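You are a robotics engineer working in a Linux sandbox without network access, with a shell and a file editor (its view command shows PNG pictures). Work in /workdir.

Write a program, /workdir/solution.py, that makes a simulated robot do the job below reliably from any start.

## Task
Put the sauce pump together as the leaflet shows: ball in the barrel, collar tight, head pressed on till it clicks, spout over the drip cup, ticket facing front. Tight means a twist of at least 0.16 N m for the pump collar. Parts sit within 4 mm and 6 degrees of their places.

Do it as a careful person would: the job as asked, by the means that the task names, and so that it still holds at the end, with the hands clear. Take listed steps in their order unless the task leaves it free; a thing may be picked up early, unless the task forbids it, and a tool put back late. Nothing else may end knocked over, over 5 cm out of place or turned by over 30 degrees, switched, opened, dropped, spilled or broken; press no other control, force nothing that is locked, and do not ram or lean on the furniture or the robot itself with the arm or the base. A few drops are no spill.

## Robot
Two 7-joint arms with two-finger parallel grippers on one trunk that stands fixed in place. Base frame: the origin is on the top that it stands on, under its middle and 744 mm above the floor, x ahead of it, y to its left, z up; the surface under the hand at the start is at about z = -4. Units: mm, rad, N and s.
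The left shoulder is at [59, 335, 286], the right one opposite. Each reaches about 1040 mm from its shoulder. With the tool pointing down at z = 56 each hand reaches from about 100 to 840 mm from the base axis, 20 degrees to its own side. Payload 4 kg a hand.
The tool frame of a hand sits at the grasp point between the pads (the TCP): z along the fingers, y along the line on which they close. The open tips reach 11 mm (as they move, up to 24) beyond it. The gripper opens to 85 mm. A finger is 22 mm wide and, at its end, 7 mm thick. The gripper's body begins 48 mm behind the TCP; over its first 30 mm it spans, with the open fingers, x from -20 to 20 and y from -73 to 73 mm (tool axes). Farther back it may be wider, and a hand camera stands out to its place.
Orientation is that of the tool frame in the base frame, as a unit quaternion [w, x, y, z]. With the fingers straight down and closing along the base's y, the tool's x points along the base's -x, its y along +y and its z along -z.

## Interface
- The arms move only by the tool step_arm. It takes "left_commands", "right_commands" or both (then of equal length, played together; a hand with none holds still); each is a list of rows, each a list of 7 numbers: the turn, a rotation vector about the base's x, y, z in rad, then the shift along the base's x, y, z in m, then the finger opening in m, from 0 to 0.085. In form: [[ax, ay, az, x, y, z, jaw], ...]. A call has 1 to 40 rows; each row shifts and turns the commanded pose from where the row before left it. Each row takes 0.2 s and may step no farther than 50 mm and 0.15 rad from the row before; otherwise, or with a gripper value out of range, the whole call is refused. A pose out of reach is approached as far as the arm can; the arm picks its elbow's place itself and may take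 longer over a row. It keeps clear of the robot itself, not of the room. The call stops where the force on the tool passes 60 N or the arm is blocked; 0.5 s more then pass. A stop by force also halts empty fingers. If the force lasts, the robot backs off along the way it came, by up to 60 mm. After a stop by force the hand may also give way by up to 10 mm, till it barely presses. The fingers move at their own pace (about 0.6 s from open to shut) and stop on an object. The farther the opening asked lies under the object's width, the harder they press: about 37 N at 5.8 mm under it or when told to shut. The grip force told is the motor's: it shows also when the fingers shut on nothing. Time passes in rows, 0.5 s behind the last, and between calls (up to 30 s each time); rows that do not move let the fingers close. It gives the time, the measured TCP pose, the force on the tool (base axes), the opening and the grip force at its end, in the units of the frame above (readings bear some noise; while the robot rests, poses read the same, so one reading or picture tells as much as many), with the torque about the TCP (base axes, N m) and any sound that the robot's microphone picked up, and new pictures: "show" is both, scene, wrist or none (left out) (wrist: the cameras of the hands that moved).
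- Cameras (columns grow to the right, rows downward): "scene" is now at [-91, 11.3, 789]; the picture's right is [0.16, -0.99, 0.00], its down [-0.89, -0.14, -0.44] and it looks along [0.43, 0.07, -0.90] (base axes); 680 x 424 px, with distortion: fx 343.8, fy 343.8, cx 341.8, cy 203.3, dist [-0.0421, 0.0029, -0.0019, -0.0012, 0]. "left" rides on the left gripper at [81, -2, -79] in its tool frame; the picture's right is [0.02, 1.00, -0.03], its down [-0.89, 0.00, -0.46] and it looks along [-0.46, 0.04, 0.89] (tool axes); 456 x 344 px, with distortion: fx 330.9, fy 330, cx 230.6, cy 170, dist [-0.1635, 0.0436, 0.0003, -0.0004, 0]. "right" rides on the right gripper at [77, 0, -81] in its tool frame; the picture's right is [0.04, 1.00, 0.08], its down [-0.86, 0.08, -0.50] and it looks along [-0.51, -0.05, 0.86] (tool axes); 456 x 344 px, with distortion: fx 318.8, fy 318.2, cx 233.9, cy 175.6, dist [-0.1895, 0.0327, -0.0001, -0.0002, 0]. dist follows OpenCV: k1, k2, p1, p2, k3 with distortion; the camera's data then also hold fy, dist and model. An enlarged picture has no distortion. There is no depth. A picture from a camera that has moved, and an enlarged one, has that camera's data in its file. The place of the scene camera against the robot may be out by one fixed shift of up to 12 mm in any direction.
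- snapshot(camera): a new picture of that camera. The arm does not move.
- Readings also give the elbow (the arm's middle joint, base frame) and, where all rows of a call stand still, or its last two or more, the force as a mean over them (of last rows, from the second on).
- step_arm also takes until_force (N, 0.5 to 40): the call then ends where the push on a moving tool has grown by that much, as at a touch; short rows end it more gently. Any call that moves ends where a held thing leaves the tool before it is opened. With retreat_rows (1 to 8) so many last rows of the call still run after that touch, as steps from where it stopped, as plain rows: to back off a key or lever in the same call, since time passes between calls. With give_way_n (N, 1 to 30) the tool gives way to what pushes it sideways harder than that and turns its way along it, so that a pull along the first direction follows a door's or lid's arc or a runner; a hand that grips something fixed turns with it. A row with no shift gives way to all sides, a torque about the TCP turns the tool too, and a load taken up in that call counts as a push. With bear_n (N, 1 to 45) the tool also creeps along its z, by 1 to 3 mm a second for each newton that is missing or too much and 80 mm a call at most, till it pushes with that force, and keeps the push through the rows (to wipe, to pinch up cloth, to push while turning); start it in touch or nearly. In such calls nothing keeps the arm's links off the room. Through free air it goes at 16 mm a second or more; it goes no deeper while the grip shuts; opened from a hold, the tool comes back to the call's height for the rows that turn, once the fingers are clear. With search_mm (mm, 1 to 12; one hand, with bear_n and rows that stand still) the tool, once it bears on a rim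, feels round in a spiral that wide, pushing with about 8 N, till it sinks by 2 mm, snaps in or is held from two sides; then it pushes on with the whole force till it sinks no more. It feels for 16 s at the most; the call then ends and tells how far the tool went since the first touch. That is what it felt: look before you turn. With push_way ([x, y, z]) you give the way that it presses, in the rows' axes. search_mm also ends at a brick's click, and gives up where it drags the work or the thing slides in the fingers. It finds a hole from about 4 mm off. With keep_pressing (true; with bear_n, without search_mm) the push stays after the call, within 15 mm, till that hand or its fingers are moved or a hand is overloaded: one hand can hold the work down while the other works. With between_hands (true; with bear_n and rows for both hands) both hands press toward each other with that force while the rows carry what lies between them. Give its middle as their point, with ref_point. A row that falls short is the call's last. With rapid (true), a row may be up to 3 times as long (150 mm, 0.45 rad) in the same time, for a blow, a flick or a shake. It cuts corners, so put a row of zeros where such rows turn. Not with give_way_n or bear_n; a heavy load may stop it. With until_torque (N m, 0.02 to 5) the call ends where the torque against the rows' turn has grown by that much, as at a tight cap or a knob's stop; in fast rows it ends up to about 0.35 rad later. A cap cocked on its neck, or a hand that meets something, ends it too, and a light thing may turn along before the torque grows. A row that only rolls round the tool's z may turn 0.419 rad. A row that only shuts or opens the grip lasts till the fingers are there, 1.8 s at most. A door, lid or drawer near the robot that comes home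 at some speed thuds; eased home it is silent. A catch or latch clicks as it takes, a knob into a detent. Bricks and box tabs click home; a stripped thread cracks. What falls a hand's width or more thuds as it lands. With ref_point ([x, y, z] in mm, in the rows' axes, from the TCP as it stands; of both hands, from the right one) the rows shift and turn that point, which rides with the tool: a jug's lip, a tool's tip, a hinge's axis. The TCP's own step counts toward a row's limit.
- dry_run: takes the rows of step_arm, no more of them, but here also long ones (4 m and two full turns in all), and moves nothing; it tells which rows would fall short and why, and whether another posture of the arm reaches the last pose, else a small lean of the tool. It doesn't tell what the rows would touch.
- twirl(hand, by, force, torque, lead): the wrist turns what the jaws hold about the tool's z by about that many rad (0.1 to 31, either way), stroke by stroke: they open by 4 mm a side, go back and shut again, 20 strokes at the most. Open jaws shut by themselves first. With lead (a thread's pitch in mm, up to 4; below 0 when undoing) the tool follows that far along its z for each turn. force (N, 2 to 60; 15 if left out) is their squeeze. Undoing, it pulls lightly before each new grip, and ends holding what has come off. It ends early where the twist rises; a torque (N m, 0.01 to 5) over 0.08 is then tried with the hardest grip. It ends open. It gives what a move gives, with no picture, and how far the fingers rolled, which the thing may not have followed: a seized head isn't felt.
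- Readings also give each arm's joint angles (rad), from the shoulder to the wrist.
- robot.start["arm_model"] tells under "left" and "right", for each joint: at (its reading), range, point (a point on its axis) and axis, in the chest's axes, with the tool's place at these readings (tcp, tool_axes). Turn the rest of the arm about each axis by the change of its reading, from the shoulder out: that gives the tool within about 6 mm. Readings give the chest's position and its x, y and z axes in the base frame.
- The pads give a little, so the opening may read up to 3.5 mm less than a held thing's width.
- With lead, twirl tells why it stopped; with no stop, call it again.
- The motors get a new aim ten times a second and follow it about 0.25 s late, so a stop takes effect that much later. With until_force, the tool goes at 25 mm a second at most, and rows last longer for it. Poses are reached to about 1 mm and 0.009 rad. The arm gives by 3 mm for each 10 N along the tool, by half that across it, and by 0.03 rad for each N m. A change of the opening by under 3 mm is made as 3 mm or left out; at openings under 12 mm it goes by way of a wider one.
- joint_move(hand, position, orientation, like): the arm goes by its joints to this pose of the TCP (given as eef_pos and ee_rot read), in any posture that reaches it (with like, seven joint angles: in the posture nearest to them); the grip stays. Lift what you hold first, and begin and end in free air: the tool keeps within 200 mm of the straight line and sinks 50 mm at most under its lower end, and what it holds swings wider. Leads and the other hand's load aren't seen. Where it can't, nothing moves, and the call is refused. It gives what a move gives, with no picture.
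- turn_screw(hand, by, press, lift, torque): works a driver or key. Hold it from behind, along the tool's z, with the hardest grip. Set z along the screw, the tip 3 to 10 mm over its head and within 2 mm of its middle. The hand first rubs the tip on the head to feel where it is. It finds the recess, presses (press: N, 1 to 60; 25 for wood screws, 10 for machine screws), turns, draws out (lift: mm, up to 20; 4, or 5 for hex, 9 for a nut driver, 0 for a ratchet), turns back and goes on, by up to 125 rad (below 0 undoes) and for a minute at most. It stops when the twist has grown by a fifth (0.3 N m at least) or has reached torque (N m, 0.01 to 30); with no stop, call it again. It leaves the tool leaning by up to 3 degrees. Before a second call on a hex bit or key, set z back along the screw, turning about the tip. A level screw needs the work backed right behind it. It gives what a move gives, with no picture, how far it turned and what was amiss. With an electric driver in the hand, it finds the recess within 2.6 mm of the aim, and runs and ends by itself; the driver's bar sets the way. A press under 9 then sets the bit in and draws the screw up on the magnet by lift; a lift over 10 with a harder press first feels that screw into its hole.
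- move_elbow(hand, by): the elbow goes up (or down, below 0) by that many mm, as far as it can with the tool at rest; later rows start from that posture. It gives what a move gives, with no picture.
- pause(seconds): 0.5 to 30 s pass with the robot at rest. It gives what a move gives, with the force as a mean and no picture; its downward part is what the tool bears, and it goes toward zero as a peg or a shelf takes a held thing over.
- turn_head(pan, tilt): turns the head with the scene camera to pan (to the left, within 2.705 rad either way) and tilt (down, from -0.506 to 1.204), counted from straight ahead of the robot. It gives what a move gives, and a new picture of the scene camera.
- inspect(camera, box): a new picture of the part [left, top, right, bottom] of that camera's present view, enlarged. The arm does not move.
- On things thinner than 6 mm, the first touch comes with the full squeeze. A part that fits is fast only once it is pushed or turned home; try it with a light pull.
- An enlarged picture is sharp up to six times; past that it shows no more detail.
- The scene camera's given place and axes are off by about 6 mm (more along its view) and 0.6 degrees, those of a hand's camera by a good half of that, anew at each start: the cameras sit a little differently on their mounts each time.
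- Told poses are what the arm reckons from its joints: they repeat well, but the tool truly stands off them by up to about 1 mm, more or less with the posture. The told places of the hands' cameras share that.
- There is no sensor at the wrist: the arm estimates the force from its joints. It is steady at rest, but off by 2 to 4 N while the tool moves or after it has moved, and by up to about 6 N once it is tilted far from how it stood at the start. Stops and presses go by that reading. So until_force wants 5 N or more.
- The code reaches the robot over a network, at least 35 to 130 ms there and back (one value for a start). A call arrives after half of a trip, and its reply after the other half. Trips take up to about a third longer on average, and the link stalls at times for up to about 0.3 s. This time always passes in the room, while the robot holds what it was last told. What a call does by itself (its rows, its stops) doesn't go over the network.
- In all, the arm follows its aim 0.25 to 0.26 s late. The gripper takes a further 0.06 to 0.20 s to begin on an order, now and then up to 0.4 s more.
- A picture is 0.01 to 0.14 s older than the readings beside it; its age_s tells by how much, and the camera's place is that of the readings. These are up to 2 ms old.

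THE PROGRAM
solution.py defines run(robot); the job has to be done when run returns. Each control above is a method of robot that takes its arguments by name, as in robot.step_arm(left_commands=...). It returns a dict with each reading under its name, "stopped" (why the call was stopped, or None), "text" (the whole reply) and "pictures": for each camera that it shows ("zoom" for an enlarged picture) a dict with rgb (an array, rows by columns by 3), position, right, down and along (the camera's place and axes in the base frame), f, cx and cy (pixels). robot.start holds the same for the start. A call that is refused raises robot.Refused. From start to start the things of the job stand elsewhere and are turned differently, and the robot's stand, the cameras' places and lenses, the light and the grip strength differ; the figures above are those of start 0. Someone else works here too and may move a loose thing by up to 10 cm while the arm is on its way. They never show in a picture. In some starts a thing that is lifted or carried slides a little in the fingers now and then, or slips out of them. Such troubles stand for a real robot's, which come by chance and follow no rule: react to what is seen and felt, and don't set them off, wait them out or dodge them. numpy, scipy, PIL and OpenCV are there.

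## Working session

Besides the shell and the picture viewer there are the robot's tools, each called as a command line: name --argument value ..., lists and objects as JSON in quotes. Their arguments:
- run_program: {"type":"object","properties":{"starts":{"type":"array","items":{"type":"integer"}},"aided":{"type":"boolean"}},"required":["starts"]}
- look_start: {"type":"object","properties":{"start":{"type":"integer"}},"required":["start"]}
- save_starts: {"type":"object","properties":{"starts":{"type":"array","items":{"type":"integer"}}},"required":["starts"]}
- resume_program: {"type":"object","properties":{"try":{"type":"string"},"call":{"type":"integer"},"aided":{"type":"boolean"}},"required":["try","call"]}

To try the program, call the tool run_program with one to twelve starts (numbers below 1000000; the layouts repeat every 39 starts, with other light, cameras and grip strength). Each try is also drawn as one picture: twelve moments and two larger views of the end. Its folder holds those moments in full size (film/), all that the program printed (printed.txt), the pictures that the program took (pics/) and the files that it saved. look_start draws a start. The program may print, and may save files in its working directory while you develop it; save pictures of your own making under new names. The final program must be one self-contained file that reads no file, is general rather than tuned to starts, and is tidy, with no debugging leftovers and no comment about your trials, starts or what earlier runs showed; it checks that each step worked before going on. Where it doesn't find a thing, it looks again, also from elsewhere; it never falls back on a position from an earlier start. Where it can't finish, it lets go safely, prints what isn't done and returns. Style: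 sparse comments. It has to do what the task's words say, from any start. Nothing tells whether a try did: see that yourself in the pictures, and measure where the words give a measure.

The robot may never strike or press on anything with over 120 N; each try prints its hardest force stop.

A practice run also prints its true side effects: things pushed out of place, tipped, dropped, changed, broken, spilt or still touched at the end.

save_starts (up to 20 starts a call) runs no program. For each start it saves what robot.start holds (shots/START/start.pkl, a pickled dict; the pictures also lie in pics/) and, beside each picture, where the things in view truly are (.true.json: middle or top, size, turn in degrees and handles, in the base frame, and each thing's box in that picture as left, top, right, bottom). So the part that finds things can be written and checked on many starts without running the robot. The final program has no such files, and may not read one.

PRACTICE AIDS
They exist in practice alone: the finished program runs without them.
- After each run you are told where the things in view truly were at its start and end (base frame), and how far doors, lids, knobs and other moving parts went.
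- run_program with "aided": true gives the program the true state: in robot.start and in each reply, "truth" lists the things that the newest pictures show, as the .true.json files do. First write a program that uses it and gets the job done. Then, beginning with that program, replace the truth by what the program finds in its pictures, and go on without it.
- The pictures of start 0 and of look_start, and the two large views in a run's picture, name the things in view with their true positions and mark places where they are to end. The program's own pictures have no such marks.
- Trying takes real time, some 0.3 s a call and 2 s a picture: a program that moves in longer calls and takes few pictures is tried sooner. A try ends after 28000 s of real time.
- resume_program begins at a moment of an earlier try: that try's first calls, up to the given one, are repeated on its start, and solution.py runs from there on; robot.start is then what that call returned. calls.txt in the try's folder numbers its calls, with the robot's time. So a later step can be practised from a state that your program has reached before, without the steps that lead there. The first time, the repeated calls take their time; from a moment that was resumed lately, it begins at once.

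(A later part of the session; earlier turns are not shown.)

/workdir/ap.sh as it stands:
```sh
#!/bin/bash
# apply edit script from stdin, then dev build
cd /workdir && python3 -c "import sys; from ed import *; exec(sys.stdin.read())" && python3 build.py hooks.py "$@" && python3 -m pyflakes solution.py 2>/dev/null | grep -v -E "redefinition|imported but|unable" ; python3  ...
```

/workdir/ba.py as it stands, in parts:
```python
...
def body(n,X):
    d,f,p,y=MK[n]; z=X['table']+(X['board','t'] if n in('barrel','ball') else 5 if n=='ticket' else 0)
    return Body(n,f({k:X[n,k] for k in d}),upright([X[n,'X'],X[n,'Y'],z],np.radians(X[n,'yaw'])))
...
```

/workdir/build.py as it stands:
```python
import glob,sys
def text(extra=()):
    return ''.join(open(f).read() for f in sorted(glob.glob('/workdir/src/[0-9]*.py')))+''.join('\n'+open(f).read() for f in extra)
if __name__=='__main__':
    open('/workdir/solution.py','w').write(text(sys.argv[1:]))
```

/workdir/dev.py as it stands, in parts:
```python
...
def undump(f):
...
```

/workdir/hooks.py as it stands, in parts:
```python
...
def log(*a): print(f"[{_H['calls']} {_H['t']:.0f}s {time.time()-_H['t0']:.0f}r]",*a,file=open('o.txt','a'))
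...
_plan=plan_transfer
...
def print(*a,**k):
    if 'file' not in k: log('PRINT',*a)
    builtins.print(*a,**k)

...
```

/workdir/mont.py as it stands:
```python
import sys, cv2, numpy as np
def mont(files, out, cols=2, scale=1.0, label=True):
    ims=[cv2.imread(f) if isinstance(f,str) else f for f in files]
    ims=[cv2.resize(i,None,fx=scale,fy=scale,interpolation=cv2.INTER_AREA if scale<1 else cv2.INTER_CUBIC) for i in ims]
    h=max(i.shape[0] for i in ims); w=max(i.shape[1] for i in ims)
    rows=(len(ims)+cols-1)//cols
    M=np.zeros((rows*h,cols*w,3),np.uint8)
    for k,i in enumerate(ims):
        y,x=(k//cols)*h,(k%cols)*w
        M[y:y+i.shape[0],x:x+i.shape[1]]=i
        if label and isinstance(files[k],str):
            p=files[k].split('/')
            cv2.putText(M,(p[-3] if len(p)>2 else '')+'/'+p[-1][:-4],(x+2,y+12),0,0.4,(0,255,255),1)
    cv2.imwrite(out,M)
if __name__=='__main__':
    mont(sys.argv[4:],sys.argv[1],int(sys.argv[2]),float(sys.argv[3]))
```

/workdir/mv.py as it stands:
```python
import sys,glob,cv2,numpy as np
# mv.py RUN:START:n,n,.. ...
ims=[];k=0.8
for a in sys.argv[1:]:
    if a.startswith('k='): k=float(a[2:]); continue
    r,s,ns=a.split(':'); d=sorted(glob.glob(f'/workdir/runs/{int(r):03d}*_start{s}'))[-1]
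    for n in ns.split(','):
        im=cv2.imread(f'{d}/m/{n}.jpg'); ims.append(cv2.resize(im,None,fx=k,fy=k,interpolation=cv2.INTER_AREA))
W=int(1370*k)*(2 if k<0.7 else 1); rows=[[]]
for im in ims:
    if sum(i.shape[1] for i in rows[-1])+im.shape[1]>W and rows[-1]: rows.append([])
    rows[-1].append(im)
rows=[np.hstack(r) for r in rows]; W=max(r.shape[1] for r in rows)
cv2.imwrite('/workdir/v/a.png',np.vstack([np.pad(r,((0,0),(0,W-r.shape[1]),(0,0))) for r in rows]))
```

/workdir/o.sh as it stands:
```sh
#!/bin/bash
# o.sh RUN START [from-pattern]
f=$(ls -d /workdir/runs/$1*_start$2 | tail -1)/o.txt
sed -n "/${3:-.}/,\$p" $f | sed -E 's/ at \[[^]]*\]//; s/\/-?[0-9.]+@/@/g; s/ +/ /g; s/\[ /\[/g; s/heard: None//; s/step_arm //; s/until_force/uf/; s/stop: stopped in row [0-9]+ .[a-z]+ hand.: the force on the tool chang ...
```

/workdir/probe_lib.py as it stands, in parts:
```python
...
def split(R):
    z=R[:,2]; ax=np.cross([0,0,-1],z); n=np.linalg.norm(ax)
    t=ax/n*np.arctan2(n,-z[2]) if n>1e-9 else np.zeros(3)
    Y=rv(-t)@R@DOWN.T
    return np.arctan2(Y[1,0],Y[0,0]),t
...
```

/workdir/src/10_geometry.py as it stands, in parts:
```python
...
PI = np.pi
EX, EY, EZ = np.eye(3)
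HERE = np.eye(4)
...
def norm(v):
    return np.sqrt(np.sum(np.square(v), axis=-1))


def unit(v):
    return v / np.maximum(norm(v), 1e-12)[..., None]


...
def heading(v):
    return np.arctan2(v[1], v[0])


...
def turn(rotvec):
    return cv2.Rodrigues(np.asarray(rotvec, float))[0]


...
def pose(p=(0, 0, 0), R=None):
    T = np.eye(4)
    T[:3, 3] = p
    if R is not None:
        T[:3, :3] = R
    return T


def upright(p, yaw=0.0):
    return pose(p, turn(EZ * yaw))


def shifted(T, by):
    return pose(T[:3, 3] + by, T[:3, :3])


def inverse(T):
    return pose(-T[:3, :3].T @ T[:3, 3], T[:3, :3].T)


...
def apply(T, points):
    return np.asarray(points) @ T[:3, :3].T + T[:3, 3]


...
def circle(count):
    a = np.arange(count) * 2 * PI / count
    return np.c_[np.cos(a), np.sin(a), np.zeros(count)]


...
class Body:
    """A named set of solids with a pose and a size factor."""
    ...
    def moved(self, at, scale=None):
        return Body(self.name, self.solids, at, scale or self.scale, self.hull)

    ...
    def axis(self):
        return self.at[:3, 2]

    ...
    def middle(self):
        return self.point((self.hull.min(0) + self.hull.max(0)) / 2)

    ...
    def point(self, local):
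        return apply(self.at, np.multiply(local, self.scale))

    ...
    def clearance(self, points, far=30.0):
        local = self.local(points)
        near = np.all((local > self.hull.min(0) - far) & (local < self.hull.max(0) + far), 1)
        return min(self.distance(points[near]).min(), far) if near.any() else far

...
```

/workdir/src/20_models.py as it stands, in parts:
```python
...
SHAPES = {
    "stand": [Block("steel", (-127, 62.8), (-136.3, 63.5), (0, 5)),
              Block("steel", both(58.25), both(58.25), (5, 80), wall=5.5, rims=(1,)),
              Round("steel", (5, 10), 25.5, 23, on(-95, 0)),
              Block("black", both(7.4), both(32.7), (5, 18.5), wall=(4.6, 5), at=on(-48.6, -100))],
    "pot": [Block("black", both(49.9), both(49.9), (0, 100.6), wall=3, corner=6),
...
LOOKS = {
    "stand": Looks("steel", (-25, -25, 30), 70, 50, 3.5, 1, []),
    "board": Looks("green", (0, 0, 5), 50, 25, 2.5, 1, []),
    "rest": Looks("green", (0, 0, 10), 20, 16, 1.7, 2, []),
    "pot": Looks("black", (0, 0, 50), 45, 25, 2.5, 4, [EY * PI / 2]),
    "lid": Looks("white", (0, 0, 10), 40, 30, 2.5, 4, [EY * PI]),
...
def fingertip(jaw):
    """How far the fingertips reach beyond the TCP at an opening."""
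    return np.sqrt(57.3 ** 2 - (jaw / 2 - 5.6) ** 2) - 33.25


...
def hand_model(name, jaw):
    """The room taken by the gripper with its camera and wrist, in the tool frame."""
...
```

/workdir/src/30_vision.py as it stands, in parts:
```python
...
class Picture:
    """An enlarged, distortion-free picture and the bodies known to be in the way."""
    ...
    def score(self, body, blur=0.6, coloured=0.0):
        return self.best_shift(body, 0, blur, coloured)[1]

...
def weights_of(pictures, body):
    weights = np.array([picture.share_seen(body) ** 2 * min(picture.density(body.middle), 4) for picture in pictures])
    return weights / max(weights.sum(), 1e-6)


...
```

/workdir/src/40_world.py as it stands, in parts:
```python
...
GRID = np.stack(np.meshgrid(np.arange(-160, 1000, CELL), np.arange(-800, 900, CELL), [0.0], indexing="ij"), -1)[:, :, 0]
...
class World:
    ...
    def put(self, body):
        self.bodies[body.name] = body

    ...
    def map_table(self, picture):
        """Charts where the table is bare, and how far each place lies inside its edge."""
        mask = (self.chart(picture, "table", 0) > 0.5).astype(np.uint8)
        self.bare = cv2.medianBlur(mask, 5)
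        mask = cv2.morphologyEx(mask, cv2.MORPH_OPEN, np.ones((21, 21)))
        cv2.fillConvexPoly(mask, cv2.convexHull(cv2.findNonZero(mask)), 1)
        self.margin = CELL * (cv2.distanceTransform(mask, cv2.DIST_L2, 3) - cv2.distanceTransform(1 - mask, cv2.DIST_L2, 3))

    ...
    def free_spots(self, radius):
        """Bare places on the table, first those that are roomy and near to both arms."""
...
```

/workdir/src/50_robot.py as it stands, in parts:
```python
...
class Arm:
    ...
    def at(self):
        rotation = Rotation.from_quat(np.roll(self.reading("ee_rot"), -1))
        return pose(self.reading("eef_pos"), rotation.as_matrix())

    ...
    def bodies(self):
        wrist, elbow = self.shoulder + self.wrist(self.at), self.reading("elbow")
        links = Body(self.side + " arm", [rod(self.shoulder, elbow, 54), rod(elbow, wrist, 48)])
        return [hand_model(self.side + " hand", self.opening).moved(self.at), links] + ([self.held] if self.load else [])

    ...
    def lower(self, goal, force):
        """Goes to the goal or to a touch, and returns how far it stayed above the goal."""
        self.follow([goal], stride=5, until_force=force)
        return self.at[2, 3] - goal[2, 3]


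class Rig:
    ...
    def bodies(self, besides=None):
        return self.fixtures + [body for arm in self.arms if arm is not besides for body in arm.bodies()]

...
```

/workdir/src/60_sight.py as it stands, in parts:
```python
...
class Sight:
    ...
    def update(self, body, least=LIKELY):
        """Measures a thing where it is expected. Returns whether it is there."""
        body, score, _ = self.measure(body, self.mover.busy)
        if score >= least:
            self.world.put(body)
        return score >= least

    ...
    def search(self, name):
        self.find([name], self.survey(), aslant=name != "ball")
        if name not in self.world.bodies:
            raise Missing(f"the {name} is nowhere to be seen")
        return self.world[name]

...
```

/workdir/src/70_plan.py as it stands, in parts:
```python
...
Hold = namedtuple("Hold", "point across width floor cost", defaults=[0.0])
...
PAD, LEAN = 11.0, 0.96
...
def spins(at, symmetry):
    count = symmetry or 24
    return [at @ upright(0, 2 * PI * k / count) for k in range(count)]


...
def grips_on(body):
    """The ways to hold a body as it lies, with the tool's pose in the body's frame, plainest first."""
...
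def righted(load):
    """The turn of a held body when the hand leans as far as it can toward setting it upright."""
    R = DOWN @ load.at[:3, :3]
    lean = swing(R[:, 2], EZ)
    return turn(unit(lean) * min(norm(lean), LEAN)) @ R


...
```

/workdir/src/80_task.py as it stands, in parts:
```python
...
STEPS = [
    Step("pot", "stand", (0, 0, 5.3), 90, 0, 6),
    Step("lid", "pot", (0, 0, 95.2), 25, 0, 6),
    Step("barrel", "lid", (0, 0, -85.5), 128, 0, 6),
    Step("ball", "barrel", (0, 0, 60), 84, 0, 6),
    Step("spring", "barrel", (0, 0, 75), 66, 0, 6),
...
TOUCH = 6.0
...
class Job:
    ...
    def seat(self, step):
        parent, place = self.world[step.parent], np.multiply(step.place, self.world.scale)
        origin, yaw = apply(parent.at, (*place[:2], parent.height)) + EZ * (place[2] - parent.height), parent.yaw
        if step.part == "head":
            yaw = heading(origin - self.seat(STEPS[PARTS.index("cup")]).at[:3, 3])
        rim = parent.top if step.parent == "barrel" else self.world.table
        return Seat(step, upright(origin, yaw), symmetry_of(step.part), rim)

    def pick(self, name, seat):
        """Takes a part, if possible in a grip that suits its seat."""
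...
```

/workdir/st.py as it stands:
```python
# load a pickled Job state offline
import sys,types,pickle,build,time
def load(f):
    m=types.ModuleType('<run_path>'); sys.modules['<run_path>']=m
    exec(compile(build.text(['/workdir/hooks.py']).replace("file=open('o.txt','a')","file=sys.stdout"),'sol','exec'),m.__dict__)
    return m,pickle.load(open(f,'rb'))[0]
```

View /workdir/runs/033_start6/film.png

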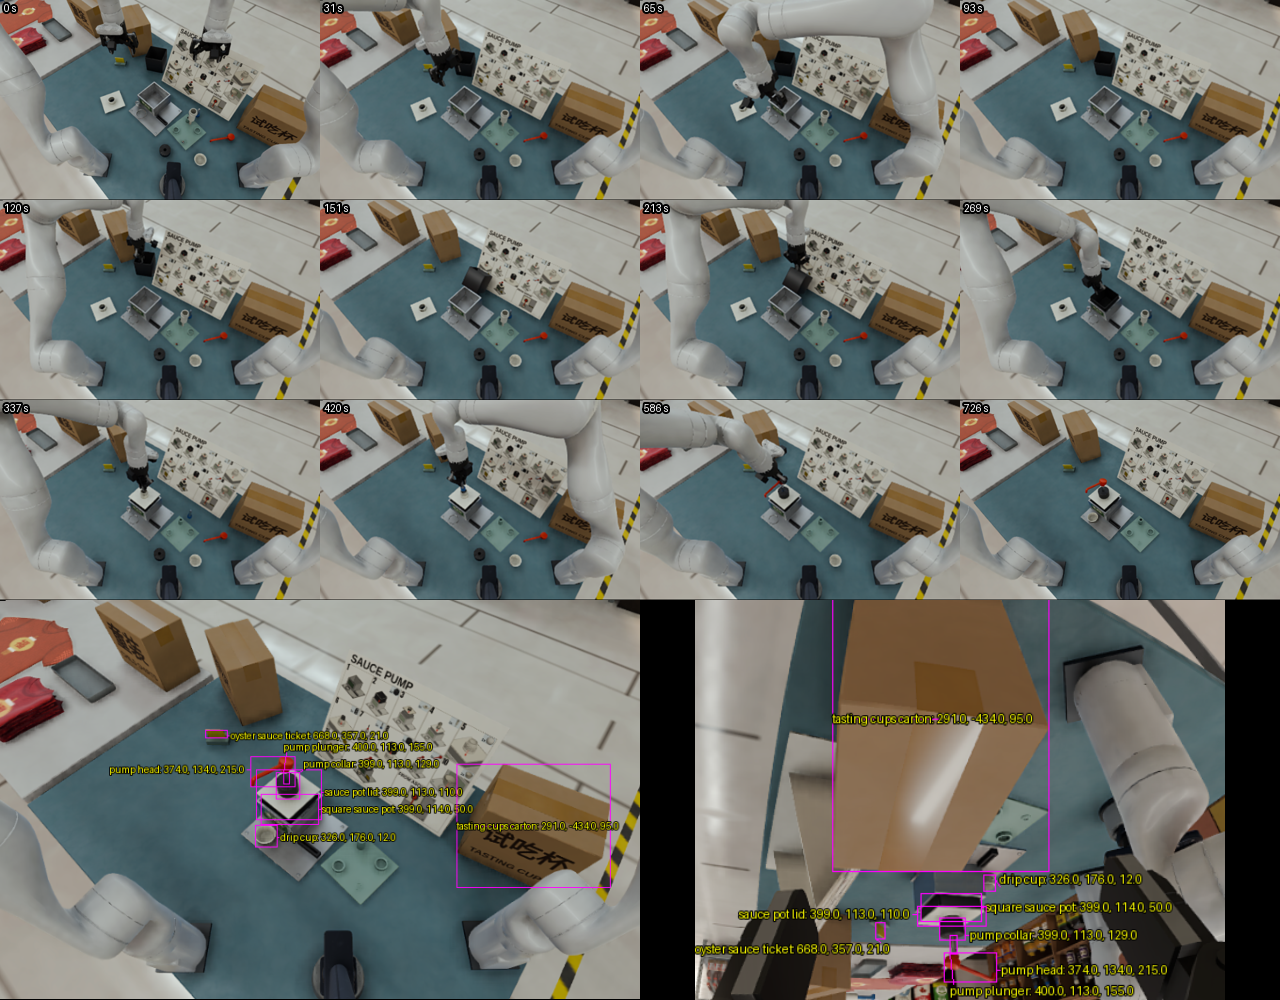

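```bash
cd /workdir && W=170 ./o.sh 033 6 "STEP head" | sed '/STEP cup/,$d'; python3 mv.py k=0.8 33:6:44,45,47
```

```text
[486 552s 823r] STEP head
[486 552s 823r] miss head 417.0 -187.1 37.3
[488 552s 824r] plan head 0.1r left cost 6.5 grip 3.2 tilt 24 roll -0.1
[498 574s 844r] m42 head 0.86 s0.85@0.5 l0.85@0.7 tilt 0.5 err [5.5 -1.2 0.7]
[500 578s 847r] left {'uf': 8.0} pos [227.5, -260.1, 26.9] F [-0.8, 0.9, 2.6] open 47.2 stop: 
[507 586s 859r] m43 head 0.77 s0.83@0.5 l0.81@0.6 r0.70@0.8 tilt 0.8 err [1.1 -2.5 -0.9]
[507 586s 860r] slide [-0.6 -0.3 0.4] [0.6 -0.4 -0.1]
[511 588s 866r] m44 head 0.75 s0.84@0.5 l0.78@0.6 r0.68@0.8 tilt 0.4 err [1.8 -2.4 -0.4]
[511 588s 866r] slide [0.1 -0. 0.2] [0.2 -0. 0. ]
[513 592s 876r] left {'uf': 36} pos [400.3, 113.9, 208.0] F [1.3, -0.4, 26.4] open 32.8 stop: 
[517 593s 882r] m45 head 0.43 s0.00@0.3 l0.82@0.5 r0.12@0.7 tilt 3.7 err [0.1 -1.2 -19.3]
[523 598s 892r] m46 head 0.35 s0.06@0.7 l0.86@0.8 r0.15@1.0 tilt 3.3 err [-0. -0.9 -20.7]
[523 598s 892r] miss head 8.6 2.1 3.3
[527 604s 898r] left {'uf': 6.0} pos [398.6, 113.4, 238.3] F [-0.9, -0.4, 3.2] open 0.0 TOUCH 
[528 606s 905r] left {'bear_n': 20} pos [399.6, 112.9, 238.0] F [-2.8, 1.9, 20.3] open 0.0 stop: 
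[529 608s 911r] left {'bear_n': 32} pos [399.9, 112.6, 237.9] F [-4.8, 2.4, 32.1] open 0.0 stop: 
[530 610s 920r] left {'bear_n': 45} pos [400.2, 112.1, 237.9] F [-7.4, 4.1, 44.1] open 0.0 stop: 
[536 614s 929r] m47 head 0.36 s0.10@0.8 l0.75@1.0 r0.12@1.0 tilt 2.9 err [-0.2 0.8 -19.7]
[536 614s 929r] miss head 6.5 3.0 2.9
```

View /workdir/v/a.png

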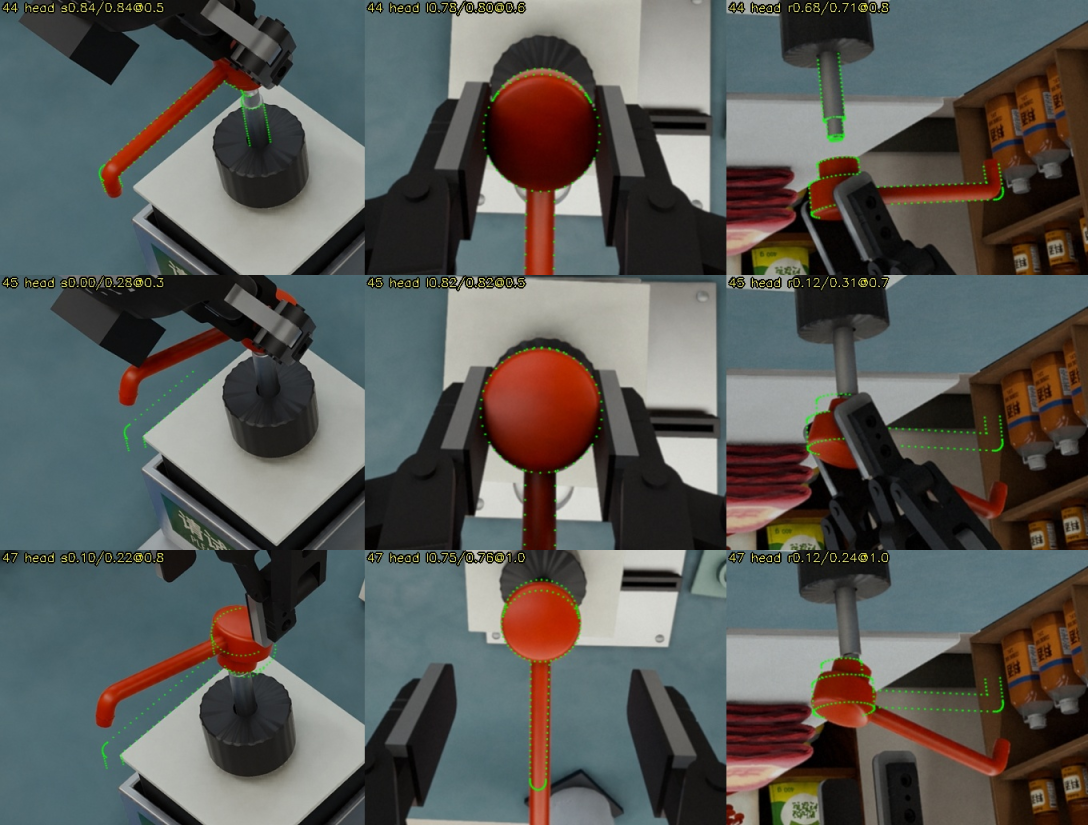

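```bash
cd /workdir && cat dev.py | head -40; cat > t25.py <<'EOF'
from dev import *
import glob,re,collections
R=collections.defaultdict(list)
for d in sorted(glob.glob('runs/029_start*')+glob.glob('runs/03[0-3]_start*')):
    for l in open(d+'/o.txt'):
        m=re.search(r' m(\d+) (\w+) (\d\.\d+) .*err \[(.*)\]',l)
        if m and float(m[3])>0.28 and m[2] not in('board','rest'):
            try: P,B=undump(f'{d}/m/{m[1]}.pkl')[:2]
            except Exception as e: continue
            b=B[0]; w=weights_of(P,b); s=np.array([float(x) for x in re.findall(r' [slr](-?\d\.\d+)/',l)])
            mean=w@s; sd=np.sqrt(w@(s-mean)**2); err=norm(np.array(m[4].split(),float))
            R[m[2],err<7.5].append((mean,mean-.5*sd))
for k in sorted(R):
    a=np.array(R[k]); print(k,len(a),'old',np.sort(a[:,0])[[0,len(a)//10,len(a)//2,-1]].round(2).tolist(),'new',np.sort(a[:,1])[[0,len(a)//10,len(a)//2,-1]].round(2).tolist())
EOF
python3 t25.py
```

```text
import sys; sys.path.insert(0,'/workdir')
import glob as _g
for _f in sorted(_g.glob('/workdir/src/[0-9]*.py')): exec(compile(open(_f).read(),_f,'exec'))
import pickle,time,json,os,glob
from mont import mont
np.set_printoptions(precision=2,suppress=True,linewidth=170)
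def overlay(pic,bodies,text='',k=1,col=(0,255,0)):
    im=cv2.cvtColor(np.clip(pic.image,0,255).astype(np.uint8),cv2.COLOR_RGB2BGR)
    im=cv2.resize(im,None,fx=k,fy=k,interpolation=cv2.INTER_CUBIC if k>=1 else cv2.INTER_AREA)
    for b in bodies:
        _,px,n=pic.outline(b)
        for p,q in zip((px+0.5)*k-0.5,n):
            t=np.array([q[1],-q[0]])*1.2
            cv2.line(im,tuple(np.round((p-t)*16).astype(int).tolist()),tuple(np.round((p+t)*16).astype(int).tolist()),col,1,cv2.LINE_8,4)
    cv2.putText(im,text,(2,12),0,0.45,(0,0,0),3);cv2.putText(im,text,(2,12),0,0.45,(0,255,255),1)
    return im
class _L: pass
def undump(f):
    P,B,R=pickle.load(open(f,'rb')); L={}; out=[]
    def mk(n,at,sc):
        if n in SHAPES: return Body(n,SHAPES[n],at,sc)
        if n.endswith('hand'): return hand_model(n,R[n.split()[0]+'_opening']).moved(at)
    for d in P:
        p=Picture.__new__(Picture); p.__dict__.update(d); p._fields={}; p._paints={}; p.image=cv2.imdecode(d['image'],1)
        l=L.setdefault(d['lens'][0],_L()); l.name,l.fix=d['lens']; l.casts=[]; p.lens=l
        p.screens=[b for b in (mk(*s) for s in d['screens']) if b]; p.robot=[b for b in p.screens if 'hand' in b.name]; out.append(p)
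    return out,[mk(*b) for b in B],R,list(L.values())
('ball', np.False_) 3 old [0.32, 0.32, 0.34, 0.52] new [0.32, 0.32, 0.34, 0.49]
('ball', np.True_) 44 old [0.43, 0.51, 0.61, 0.78] new [0.28, 0.46, 0.56, 0.73]
('barrel', np.True_) 69 old [0.49, 0.53, 0.64, 0.85] new [0.42, 0.49, 0.59, 0.83]
('collar', np.True_) 80 old [0.53, 0.62, 0.71, 0.88] new [0.43, 0.6, 0.68, 0.87]
('cup', np.False_) 33 old [0.28, 0.3, 0.39, 0.64] new [0.15, 0.19, 0.31, 0.61]
('cup', np.True_) 76 old [0.29, 0.36, 0.68, 0.89] new [0.26, 0.33, 0.62, 0.88]
('head', np.False_) 3 old [0.34, 0.34, 0.35, 0.41] new [0.17, 0.17, 0.19, 0.23]
('head', np.True_) 80 old [0.55, 0.7, 0.78, 0.88] new [0.43, 0.67, 0.75, 0.85]
('lid', np.False_) 6 old [0.32, 0.32, 0.82, 0.84] new [0.21, 0.21, 0.78, 0.84]
('lid', np.True_) 84 old [0.54, 0.78, 0.83, 0.91] new [0.53, 0.76, 0.81, 0.91]
('plunger', np.True_) 79 old [0.33, 0.43, 0.54, 0.76] new [0.29, 0.39, 0.51, 0.72]
('pot', np.False_) 1 old [0.24, 0.24, 0.24, 0.24] new [0.14, 0.14, 0.14, 0.14]
('pot', np.True_) 71 old [0.42, 0.66, 0.83, 0.92] new [0.3, 0.56, 0.8, 0.91]
('spring', np.False_) 7 old [0.23, 0.23, 0.27, 0.41] new [0.22, 0.22, 0.25, 0.36]
('spring', np.True_) 53 old [0.5, 0.53, 0.63, 0.8] new [0.47, 0.51, 0.59, 0.77]
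('ticket', np.False_) 7 old [0.35, 0.35, 0.38, 0.47] new [0.31, 0.31, 0.33, 0.4]
('ticket', np.True_) 99 old [0.38, 0.57, 0.75, 0.9] new [0.19, 0.49, 0.72, 0.88]
```

```bash
cd /workdir && ./ap.sh <<'EOF'
sub('60','''    return weights_of(pictures, body) @ [picture.score(body, 0.5, 0.85) for picture in pictures]
''','''    weights, scores = weights_of(pictures, body), np.array([picture.score(body, 0.5, 0.85) for picture in pictures])
    return weights @ scores - 0.5 * np.sqrt(weights @ (scores - weights @ scores) ** 2)
''')
sub('60','CLEAR, SURE, LIKELY = 0.65, 0.48, 0.3','CLEAR, SURE, LIKELY = 0.62, 0.45, 0.27')
sub('60','''    backward = inverted = 0.0
''','''    flip, backward, inverted = pose(EZ * ticket.height, turn(EX * PI)), 0.0, 0.0
    ticket = ticket.moved(ticket.at @ flip) if ticket.axis[2] < 0 else ticket
''')
sub('60','''    if inverted > 0.15:
        ticket = ticket.moved(ticket.at @ pose(EZ * ticket.height, turn(EX * PI)))
    return ticket.moved(ticket.at @ upright(0, PI)) if backward > 0 else ticket
''','''    return ticket.moved(ticket.at @ (flip if inverted > 0.15 else HERE) @ upright(0, PI * (backward > 0)))
''')
sub('60','''            if best > self.SURE:
                break''','''            if score > self.SURE:
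                break''')
sub('80','''            arm.lower(bottom, step.push)
            if attempt''','''            if step.push > TOUCH:
                for _ in range(3):
                    arm.lower(bottom, TOUCH); log('GAP',(arm.at - T)[2, 3])
            arm.lower(bottom, step.push)
            log('GAP',(arm.at - T)[2, 3])
            if attempt''')
sub('80','caught = step.catch and aside < 12 and','caught = step.catch and aside < 12 and body.axis[2] > 0.98 and')
EOF
head -2 runs/033_start6/calls.txt; tail -1 runs/033_start6/calls.txt; grep STEP runs/033_start6/o.txt; tail -1 runs/033_start6/o.txt; echo /workdir/runs/033_start6/state_plunger.pkl > resume.txt; for r in 029 030; do grep -h -E "until_force': (36|20)" runs/${r}*/o.txt | sed -E 's/.*force.: ([0-9]+).*F (\[[^]]*\]).*stop: (.{0,8}).*heard:/\1 \2 \3/' ; done | sort | tr '\n' ';'
```

```text
1 1.1 s turn_head
2 1.2 s dry_run
632 726.4 s inspect
[115 0s 137r] STEP pot
[270 272s 367r] STEP lid
[300 294s 404r] STEP barrel
[330 321s 449r] STEP ball
[361 347s 485r] STEP spring
[401 402s 566r] STEP plunger
[432 428s 608r] STEP collar
[486 552s 823r] STEP head
[536 614s 929r] STEP cup
[563 668s 1000r] STEP ticket
[606 726s 1065r] END maxrss 295 cpu 94
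20 [-0.1, 0.9, 2.0] stopped  None;20 [-0.6, 0.1, 2.5] stopped  None;20 [-0.6, 0.5, -0.8] stopped  None;20 [-0.8, -1.3, 17.7]   None;20 [-0.9, -1.6, 0.8] stopped  None;20 [-1.2, -3.1, 18.4]   None;20 [-3.3, -3.6, 16.2]   None;20 [0.1, 1.2, -1.4] stopped  None;20 [0.4, -0.5, 2.1] stopped  None;20 [1.1, -0.4, -0.1] stopped  None;20 [3.2, -1.7, 0.8] stopped  None;36 [-0.2, -3.7, 28.7]   snap;36 [-1.0, -0.1, 23.0]   snap;36 [-1.0, -0.5, 26.3]   snap;36 [-1.4, -3.4, 27.6]   snap;36 [-1.6, 1.6, 22.0]   None;36 [-1.9, 1.5, 25.4]   snap;36 [-2.7, -6.3, 34.6]   snap;36 [-2.8, -3.6, 28.7]   snap;36 [-3.3, -1.5, 24.1]   snap;36 [0.1, -1.8, 23.2]   None;36 [0.2, -3.8, 24.2]   None;
```

resume_program --try "033_start6" --call 427 --aided true

```text
start 6: the program ran to its end; ended at 1725 s after 899 calls; force stops 0; side effects: none; picture: runs/034_start6/film.png
truly, at the start (base frame, mm): square sauce pot middle [669.0, 129.0, 44.0], turned -102.0 degrees; sauce pot lid middle [389.0, 341.0, 7.0], turned 119.0 degrees; pump barrel middle [289.0, -74.0, 64.0], turned 73.0 degrees; valve ball middle [191.0, -40.0, 5.0], turned -84.0 degrees; pump spring middle [374.0, 200.0, 16.0], turned -114.0 degrees; pump plunger middle [340.0, -112.0, 27.0], turned -41.0 degrees; drip cup middle [113.0, -117.0, 6.0], turned -117.0 degrees; oyster sauce ticket middle [670.0, 355.0, 21.0], turned 88.0 degrees; pump collar middle [143.0, 40.0, 8.0], turned -94.0 degrees; pump head middle [218.0, -224.0, 6.0], turned -167.0 degrees; leaflet middle [517.0, -143.0, 128.0], turned -123.0 degrees; ticket rest middle [670.0, 355.0, 0.0], turned -92.0 degrees; draining board middle [250.0, -57.0, 15.0], turned -137.0 degrees; tasting cups carton middle [291.0, -434.0, 95.0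], turned -119.0 degrees; tasting cups carton middle [858.0, 279.0, 95.0], turned -154.0 degrees
truly, at the end (base frame, mm): square sauce pot middle [399.0, 114.0, 50.0], turned -42.0 degrees; sauce pot lid middle [398.0, 114.0, 110.0], turned 139.0 degrees; pump barrel middle [398.0, 114.0, 75.0], turned 61.0 degrees; valve ball middle [398.0, 113.0, 77.0], turned -96.0 degrees; pump plunger middle [398.0, 114.0, 155.0], turned -64.0 degrees; drip cup middle [113.0, -117.0, 6.0], turned -117.0 degrees; oyster sauce ticket middle [670.0, 355.0, 21.0], turned 88.0 degrees; pump collar middle [398.0, 114.0, 129.0], turned 79.0 degrees; pump head middle [33.0, 153.0, 4.0], turned -58.0 degrees; tasting cups carton middle [291.0, -434.0, 95.0], turned -119.0 degrees
Trouble with the head: the left hand did not arrive (stopped in row 5 (left hand): the held thing left the tool; the commanded pose is now the measured one).
Stopped because the head could not be put in its place. Not done: head, cup, ticket.
```

```bash
cd /workdir && W=130 ./o.sh 034 6 | sed '/STEP collar/,/STEP head/d' | grep -v slide | head -70
```

```text
[401 0s 270r] STEP plunger
[401 0s 270r] miss plunger 231.5 -128.6 0.1
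[405 0s 272r] plan plunger 0.0r right cost 1.0 grip 0.3 tilt 0 roll 0.4
[411 408s 278r] m1 plunger 0.61 s0.72@0.5 l0.58@1.0 r0.61@1.0 tilt 0.1 err [-0.2 -0. 0.1]
[413 413s 281r] right {'uf': 8.0} pos [339.6, -111.6, 49.3] F [-0.7, 0.3, 0.2] open 25.6 stop: 
[420 420s 295r] m2 plunger 0.57 s0.65@0.5 l0.72@0.5 r0.54@0.8 tilt 0.4 err [-0.9 -0.3 0.5]
[422 423s 301r] right {'uf': 6.0} pos [400.0, 112.0, 192.4] F [1.4, 1.0, -0.2] open 11.6 TOUCH 
[422 423s 301r] GAP 15.551182133346884
[423 424s 304r] right {'uf': 6.0} pos [400.2, 112.2, 190.4] F [0.2, -0.3, 1.6] open 11.6 TOUCH 
[423 424s 304r] GAP 13.551182133346884
[424 425s 307r] right {'uf': 6.0} pos [399.9, 111.9, 190.0] F [0.0, -0.3, 1.0] open 11.6 TOUCH 
[424 425s 307r] GAP 13.151182133346879
[425 427s 312r] right {'uf': 20} pos [400.5, 113.1, 177.1] F [-2.0, -1.7, 17.4] open 11.6 stop: 
[425 427s 312r] GAP 0.2511821333468731
[429 428s 318r] m3 plunger 0.53 s0.48@0.2 l0.31@0.1 r0.53@0.6 tilt 0.4 err [-0.3 -0.2 1. ]
[435 433s 326r] m4 plunger 0.53 s0.52@0.7 l0.42@0.6 r0.61@0.8 tilt 0.3 err [-0.2 0.1 1.4]
[435 433s 326r] miss plunger 2.1 0.7 0.3
[473 540s 562r] miss head 419.3 -187.0 38.5
[475 540s 564r] plan head 0.1r left cost 6.5 grip 3.2 tilt 24 roll -0.1
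[485 563s 585r] m10 head 0.87 s0.85@0.5 l0.89@0.7 tilt 0.6 err [5.8 -1.2 0.8]
[487 567s 588r] left {'uf': 8.0} pos [227.3, -260.2, 27.0] F [-0.4, 0.5, 4.6] open 47.2 stop: 
[489 570s 592r] left {} pos [227.3, -260.0, 64.7] F [0.8, 0.4, 2.9] open 26.8 stop: stopped in row 5 (left hand): the held thing l
[489 570s 592r] PRINT Trouble with the head: the left hand did not arrive (stopped in row 5 (left hand): the held thing left the t
[492 571s 595r] m11 head 0.02 s0.00@1.0 r0.00@1.0 tilt 1.6 err [180.4 359.4 189.3]
[512 583s 624r] m12 head 0.28 s0.27@1.0 l0.32@1.0 r-0.00@0.1 tilt 2.2 err [4. -0.3 2.1]
[516 595s 632r] m13 head 0.36 s0.36@0.4 l0.36@0.9 tilt 2.9 err [2.4 -0.5 3.9]
[519 595s 640r] m14 head 0.40 s0.48@0.3 l0.42@0.8 r-0.00@0.1 tilt 178.2 err [3.1 -2.9 0.8]
[522 595s 643r] m15 head 0.38 s0.47@0.3 l0.41@0.8 r0.00@0.1 tilt 177.5 err [2.9 -1.8 2.9]
[525 595s 651r] m16 head 0.66 s0.81@0.4 l0.70@0.9 r-0.00@0.1 tilt 92.0 err [2.9 -0.3 7.7]
[527 595s 653r] m17 head 0.74 s0.82@0.4 l0.74@0.9 tilt 93.0 err [3.8 -0.6 6.5]
[527 595s 653r] miss head 440.2 -196.3 98.6
[530 595s 658r] plan head 0.3r NONE
[530 595s 658r] plan head 0.0r left cost 19.3 grip 0.4 tilt 3 roll -0.0
[536 610s 665r] m18 head 0.71 s0.85@0.4 l0.71@1.0 tilt 93.6 err [4.1 -1.5 7.3]
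[538 614s 668r] left {'uf': 8.0} pos [191.7, -238.1, 19.4] F [0.3, -0.1, 2.0] open 22.4 stop: 
[540 617s 673r] plan head 0.0r NONE
[540 617s 673r] plan head 0.0r NONE
[540 617s 673r] plan head 0.0r NONE
[540 617s 673r] plan head 0.0r NONE
[540 617s 673r] plan head 0.0r NONE
[540 617s 673r] plan head 0.0r NONE
[540 617s 673r] plan head 0.0r NONE
[540 617s 673r] plan head 0.0r NONE
[540 617s 673r] plan head 0.0r NONE
[540 617s 673r] plan head 0.0r NONE
[540 617s 673r] plan head 0.0r NONE
[540 617s 673r] plan head 0.0r NONE
[540 617s 673r] plan head 0.0r NONE
[540 617s 673r] plan head 0.0r NONE
[540 617s 673r] plan head 0.0r NONE
[543 622s 681r] left {'uf': 6.0} pos [59.3, 140.9, 22.2] F [-3.3, 0.4, 1.5] open 9.6 stop: 
[548 626s 686r] m19 head 0.06 s0.04@1.0 l0.14@0.9 r0.02@0.8 tilt 35.5 err [15.7 -7.4 6.3]
[557 645s 706r] m20 head 0.12 s0.15@0.3 l0.00@0.1 r0.09@1.0 tilt 36.3 err [12.8 -6.3 -2.2]
[574 654s 730r] m21 head 0.24 s0.33@0.9 r0.03@0.5 tilt 1.9 err [-3.5 -4.1 -2. ]
[576 654s 736r] m22 head 0.28 s0.32@0.9 r0.14@0.4 tilt 177.9 err [-2.6 -7.1 1.8]
[580 668s 745r] m23 head 0.32 s0.85@0.2 r0.34@0.8 tilt 177.2 err [-8.5 -5.8 3. ]
[582 668s 751r] m24 head 0.56 s0.82@0.2 r0.56@0.9 tilt 91.5 err [-1.3 -4.3 6.9]
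[586 673s 754r] m25 head 0.59 s0.72@0.2 r0.59@0.9 tilt 91.8 err [-0.3 -2.6 6.4]
[588 673s 760r] m26 head 0.32 s0.19@0.2 r0.33@1.0 tilt 89.8 err [-10.6 -0.6 6.2]
[590 673s 791r] settle s1 29cpu 2
[592 673s 816r] m27 head 0.70 s0.76@0.2 r0.70@0.9 tilt 93.8 err [-0.6 -2.4 11.1]
[594 673s 817r] m28 head 0.75 s0.74@0.2 r0.76@0.9 tilt 93.8 err [-0. -0.6 7.3]
[594 673s 817r] miss head 384.2 -194.1 102.8
[596 673s 820r] plan head 0.3r NONE
[596 673s 820r] plan head 0.0r right cost 19.3 grip 0.3 tilt 4 roll -0.2
[601 712s 825r] m29 head 0.69 s0.56@0.2 r0.71@0.9 tilt 93.7 err [-0.2 0.2 5.6]
[603 716s 830r] right {'uf': 8.0} pos [27.7, 146.4, 18.4] F [-0.5, -1.2, -0.2] open 22.4 stop: 
[605 719s 833r] plan head 0.0r NONE
[605 719s 833r] plan head 0.0r NONE
[605 719s 833r] plan head 0.0r NONE
```

```bash
cd /workdir && ./ap.sh <<'EOF'
cut('70','    x = np.linspace(-10, 10, 41)','def grips_on','''    x, depth = np.mgrid[-10:10.1:0.5, 0.5:14.1:0.25]
    fits = np.all([PAD * abs(way[0]) - x * way[0] + depth * way[2] < limit + 0.01 for way, limit in limits], 0)
    x, depth = x[:, 0], np.where(fits, depth, 0.01).max(1)
    risk = 1 / depth + 1 / (PAD - np.abs(x))
    best = risk.argmin()
    return [(np.array([x[k], 0, fingertip(width) - depth[k]]), 2 * risk[k] + abs(x[k] - x[best]))
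            for k in best + np.array([0, -8, 8, -15, 15]) if 0 <= k < len(x) and risk[k] < min(risk[best] + 0.25, 2.5)]


''')
sub('70','''    "head": [Hold((0, 0, 17), EY, 32.5, 8), Hold((-30, 0, 16.5), EZ, 8.4, -20)],''',
'''    "head": [Hold((0, 0, 17), EY, 32.5, 8), Hold((-94.3, 0, 5), EX, 8.4, 7.5), Hold((-30, 0, 16.5), EZ, 8.4, -20, 60)],''')
sub('70','down[2] > 0.5)','down[2] > -0.5)')
sub('55','hand.foot < self.world.table + 1:','hand.foot < self.world.table + 0.4:')
EOF
cat > t20.py <<'EOF'
from st import *
from builtins import print
import sys
m,j=load(sys.argv[1] if len(sys.argv)>1 else 'runs/030_start13/state_pot.pkl'); globals().update({k:v for k,v in m.__dict__.items() if k not in('print','sys')})
w=j.world; spot=w.free_spots(80)[0]; print(spot)
for step in STEPS:
    n=step.part; seat=j.seat(step)
    for ly in LOOKS[n].lying+([EY*-PI/2] if n=='ticket' else []):
        for yaw in (0.3,2.4,4.5):
            R=turn(EZ*yaw)@turn(ly)
            if n=='head' and abs(R[2,2])<.5: R=R@turn(EZ*0.128*np.sign(ly[0]))
            b=Body(n,SHAPES[n],pose(R=R),w.scale); b=b.moved(shifted(b.at,spot-np.r_[b.middle[:2],b.foot]))
            if not LOOKS[n].symmetry and abs(b.axis[2])<.9: b=b.moved(b.at@upright(0,heading(-b.at[2,:3])))
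            w.put(b); t=time.time(); p=m._plan(j.mover,b,seat); d='direct'
            if not p: p=m._plan(j.mover,b,None); d='aside'
            if not p: print(n,ly,yaw,'NONE'); continue
            load_=b.moved(inverse(p.grip.tool)); tip=apply(p.grip.tool,EZ*fingertip(p.grip.width))
            print(n,ly,yaw,d,p.arm.side[0],f'c{p.cost:.0f} w{p.grip.width:.0f} tilt {np.degrees(np.arccos(-p.pick[2,2])):.0f} resid {np.degrees(np.arccos(min(1,righted(load_)[2,2]))):.0f}',tip,f'{time.time()-t:.0f}s')
    w.put(Body(n,SHAPES[n],seat.at,w.scale))
EOF
python3 t20.py | sed -E 's/ +/ /g'
```

```text
[ 36. 152. -3.2]
pot [0. 1.6 0. ] 0.3 direct r c12 w3 tilt 46 resid 0 [ 8.1 -50. 90.3] 1s
pot [0. 1.6 0. ] 2.4 direct r c11 w3 tilt 36 resid 0 [ 9.8 50. 91.5] 1s
pot [0. 1.6 0. ] 4.5 NONE
lid [0. 3.1 0. ] 0.3 aside l c73 w3 tilt 55 resid 70 [-6.9 45.9 -4. ] 2s
lid [0. 3.1 0. ] 2.4 aside l c73 w3 tilt 55 resid 70 [ 6.9 45.9 -4. ] 2s
lid [0. 3.1 0. ] 4.5 aside r c73 w3 tilt 55 resid 70 [-6.9 45.9 -4. ] 2s
barrel [0. 1.5 0. ] 0.3 aside r c2 w31 tilt 0 resid 32 [ 11.8 0. 132.8] 3s
barrel [0. 1.5 0. ] 2.4 direct r c12 w31 tilt 36 resid 0 [ 7.4 0. 130.3] 0s
barrel [0. 1.5 0. ] 4.5 aside r c5 w31 tilt 12 resid 44 [ 13.4 0. 133. ] 1s
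spring [0. 1.6 0. ] 0.3 direct r c13 w21 tilt 36 resid 0 [ 2.2 0. 31.8] 0s
spring [0. 1.6 0. ] 2.4 direct r c13 w21 tilt 36 resid 0 [ 2.2 0. 31.8] 0s
spring [0. 1.6 0. ] 4.5 aside r c2 w21 tilt 0 resid 35 [ 8.5 0. 34. ] 0s
plunger [0. 1.7 0. ] 0.3 direct r c14 w12 tilt 46 resid 0 [-1.5 0. 41.6] 1s
plunger [0. 1.7 0. ] 2.4 direct r c15 w12 tilt 46 resid 0 [-1.5 0. 41.6] 1s
plunger [0. 1.7 0. ] 4.5 aside r c2 w12 tilt 0 resid 42 [ 5.7 0. 48.2] 1s
collar [0. 3.1 0. ] 0.3 aside r c79 w52 tilt 55 resid 70 [-11.3 0. 20.3] 7s
collar [0. 3.1 0. ] 2.4 aside r c79 w52 tilt 55 resid 70 [-11.3 0. 20.3] 7s
collar [0. 3.1 0. ] 4.5 aside r c79 w52 tilt 55 resid 70 [-11.3 0. 20.3] 7s
collar [0. 1.6 0. ] 0.3 direct r c12 w52 tilt 46 resid 0 [ 7.8 0. 25.4] 1s
collar [0. 1.6 0. ] 2.4 direct r c13 w52 tilt 46 resid 0 [ 7.8 0. 25.4] 1s
collar [0. 1.6 0. ] 4.5 aside r c9 w52 tilt 12 resid 23 [12.3 0. 28.3] 1s
head [3.1 0. 0. ] 0.3 aside r c75 w34 tilt 46 resid 79 [-7.4 0. 17.1] 0s
head [3.1 0. 0. ] 2.4 aside r c74 w9 tilt 55 resid 70 [-97.3 -7.3 -1.3] 1s
head [3.1 0. 0. ] 4.5 aside l c73 w9 tilt 55 resid 70 [-97.3 7.3 -1.3] 1s
head [1.6 0. 0. ] 0.3 aside r c80 w9 tilt 0 resid 35 [-32.3 -10.7 17. ] 1s
head [1.6 0. 0. ] 2.4 aside r c80 w9 tilt 0 resid 35 [-32.3 -10.7 17. ] 1s
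head [1.6 0. 0. ] 4.5 aside r c80 w9 tilt 0 resid 35 [-32.3 -10.7 17. ] 0s
head [-1.6 -0. -0. ] 0.3 aside r c80 w9 tilt 0 resid 35 [-32.3 10.7 17. ] 1s
head [-1.6 -0. -0. ] 2.4 aside r c80 w9 tilt 0 resid 35 [-32.3 10.7 17. ] 1s
head [-1.6 -0. -0. ] 4.5 aside r c80 w9 tilt 0 resid 35 [-32.3 10.7 17. ] 0s
cup [0. 3.1 0. ] 0.3 aside r c75 w47 tilt 55 resid 70 [-8.1 0. 5.4] 3s
cup [0. 3.1 0. ] 2.4 aside r c75 w47 tilt 55 resid 70 [-8.1 0. 5.4] 3s
cup [0. 3.1 0. ] 4.5 aside r c75 w47 tilt 55 resid 70 [-8.1 0. 5.4] 3s
cup [0. 1.4 0. ] 0.3 direct r c10 w53 tilt 36 resid 0 [ 7.6 0. 18.8] 1s
cup [0. 1.4 0. ] 2.4 direct r c13 w53 tilt 36 resid 0 [ 7.6 0. 18.8] 2s
cup [0. 1.4 0. ] 4.5 direct r c29 w47 tilt 24 resid 0 [ 9.1 0. -3.1] 1s
ticket [0. 1.6 0. ] 0.3 aside r c13 w54 tilt 0 resid 35 [ 1.2 0. 39.2] 0s
ticket [0. 1.6 0. ] 2.4 aside r c13 w54 tilt 0 resid 35 [ 1.2 0. 39.2] 0s
ticket [0. 1.6 0. ] 4.5 aside r c13 w54 tilt 0 resid 35 [ 1.2 0. 39.2] 0s
ticket [-0. -1.6 -0. ] 0.3 aside r c17 w54 tilt 12 resid 47 [ 0.9 0. 48.2] 0s
ticket [-0. -1.6 -0. ] 2.4 aside r c17 w54 tilt 12 resid 47 [ 0.9 0. 48.2] 0s
ticket [-0. -1.6 -0. ] 4.5 aside r c15 w54 tilt 12 resid 47 [ 0.9 0. 48.2] 0s
```

```bash
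cd /workdir && ./ap.sh <<'EOF'
sub('60','''        return Picture(data, lens, self.rig.bodies())

    def view''','''        overview = Picture(data, lens, self.rig.bodies())
        self.world.map_table(overview)
        return overview

    def view''')
sub('60','''        self.world.map_table(overview)
        score, stand''','''        score, stand''')
sub('40','''        merit = (room > radius) * (1000 + 3 * np.minimum(room, radius + 40) - norm(GRID - (300, 0, 0)))
''','''        awkward = norm(GRID - (350, 0, 0)) + 2 * np.maximum(220 - GRID[..., 0], 0)
        merit = (room > radius) * (2000 + 3 * np.minimum(room, radius + 50) - awkward)
''')
sub('40','''        for _ in range(25):
            way = max([way, *(way + 2 * circle(16))], key=lambda shift: body.clearance(points - shift, 45))''',
'''        for _ in range(50):
            way = max([way, *(way + 2 * circle(16))], key=lambda shift: body.clearance(points - shift, 30 + body.reach))''')
EOF
cat > t26.py <<'EOF'
from st import *
from builtins import print
m,j=load('runs/030_start13/state_pot.pkl'); globals().update({k:v for k,v in m.__dict__.items() if k not in('print','sys')})
w=j.world; print(w.free_spots(80)[:4])
R=turn(EX*PI/2)@turn(EZ*0.128); b=Body('head',SHAPES['head'],pose(R=R)); print(b.point((-94.3,0,5)),b.foot)
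for g in grips_on(b):
    if abs(g.tool[0,1])>.9 and g.jaw>20 and g.tool[0,1]>0: print(round(g.cost,1),g.tool[:3,2],apply(g.tool,[(x,0,fingertip(8.4)) for x in(-11,11)])[:,1:].ravel(),hand_model('hand',g.jaw).moved(b.at@g.tool).clearance(b.cloud,2).round(1),(hand_model('hand',g.jaw).moved(b.at@g.tool).foot-b.foot).round(1))
EOF
python3 t26.py
```

```text
[array([ 344. , -408. ,   -3.2]), array([358. , 474. ,  -3.2]), array([ 260. , -380. ,   -3.2]), array([372. , 558. ,  -3.2])]
[-93.5  -5.  -12. ] -16.289987904770157Traceback (most recent call last):
  File "/workdir/t26.py", line 7, in <module>
    if abs(g.tool[0,1])>.9 and g.jaw>20 and g.tool[0,1]>0: print(round(g.cost,1),g.tool[:3,2],apply(g.tool,[(x,0,fingertip(8.4)) for x in(-11,11)])[:,1:].ravel(),hand_model('hand',g.jaw).moved(b.at@g.tool).clearance(b.cloud,2).round(1),(hand_model('hand',g.jaw).moved(b.at@g.tool).foot-b.foot).round(1))
                                                                                                                                                                  ^^^^^^^^^^^^^^^^^^^^^^^^^^^^^^^^^^^^^^^^^^^^^^^^^^^^^^^^^^^^^^^^^^^^^^
AttributeError: 'int' object has no attribute 'round'
```

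```bash
cd /workdir && sed -i 's/clearance(b.cloud,2).round(1)/clearance(b.cloud,2)/' t26.py && python3 t26.py | cut -c1-110
```

```text
[array([ 344. , -408. ,   -3.2]), array([358. , 474. ,  -3.2]), array([ 260. , -380. ,   -3.2]), array([372. ,
[-93.5  -5.  -12. ] -16.289987904770157
1.4 [ 0. -1. -0.] [ -3.2   7.5  -3.2 -14.5] 2 -1.0
2.3 [ 0.  -1.  -0.2] [ -3.3   7.4   1.3 -14.2] 2 -1.1
4.2 [ 0.  -0.9 -0.4] [ -3.3   6.8   5.7 -13.3] 2 -1.0
6.9 [ 0.  -0.8 -0.6] [ -3.4   6.2   9.6 -11.5] 1.3192508680238095 -1.2
9.7 [ 0.  -0.7 -0.7] [ -3.4   5.1  12.4 -10.2] 0.6023759598930738 -1.2
12.8 [ 0.  -0.6 -0.8] [-3.4  3.7 14.7 -8.9] -0.12528906944653428 -1.2
```

```bash
cd /workdir && ./ap.sh <<'EOF'
sub('70','''            z = turn(y * tilt)''','''            y = unit(y - down * (down @ y)) if abs(down @ y) < 0.16 else y
            z = turn(y * tilt)''')
EOF
python3 t20.py | sed -E 's/ +/ /g' | grep -E "^head|NONE"; tail -1 runs/034_start6/calls.txt; tail -1 runs/034_start6/o.txt; echo /workdir/runs/034_start6/state_head.pkl > resume.txt
```

```text
pot [0. 1.6 0. ] 0.3 NONE
head [3.1 0. 0. ] 0.3 aside r c73 w9 tilt 55 resid 70 [-97.3 -7.3 -1.3] 0s
head [3.1 0. 0. ] 2.4 aside r c73 w9 tilt 55 resid 70 [-97.3 7.3 -1.3] 0s
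head [3.1 0. 0. ] 4.5 aside r c74 w34 tilt 46 resid 79 [-7.4 0. 17.1] 0s
head [1.6 0. 0. ] 0.3 aside r c5 w9 tilt 24 resid 11 [-97.2 1. -2.6] 0s
head [1.6 0. 0. ] 2.4 aside r c11 w9 tilt 12 resid 23 [-97.5 -1. -3.2] 0s
head [1.6 0. 0. ] 4.5 aside l c6 w9 tilt 24 resid 11 [-97.2 1. -2.6] 0s
head [-1.6 -0. -0. ] 0.3 direct l c13 w9 tilt 36 resid 0 [-97. -3. -3.2] 0s
head [-1.6 -0. -0. ] 2.4 direct r c13 w9 tilt 36 resid 0 [-97. -3. -3.2] 0s
head [-1.6 -0. -0. ] 4.5 aside r c22 w9 tilt 0 resid 35 [-97.8 3.5 -3.3] 0s
1326 1725.1 s step_arm
[1299 1725s 2493r] END maxrss 312 cpu 525
```

```bash
cd /workdir && ./ap.sh <<'EOF'
sub('80','''        poses = [at @ tool for at in spins(self.at, self.symmetry)]
''','''        if self.step.push > TOUCH and norm(tool[:2, 3]) > 30:
            return []
        poses = [at @ tool for at in spins(self.at, self.symmetry)]
''')
EOF
```

```text
(no output)
```

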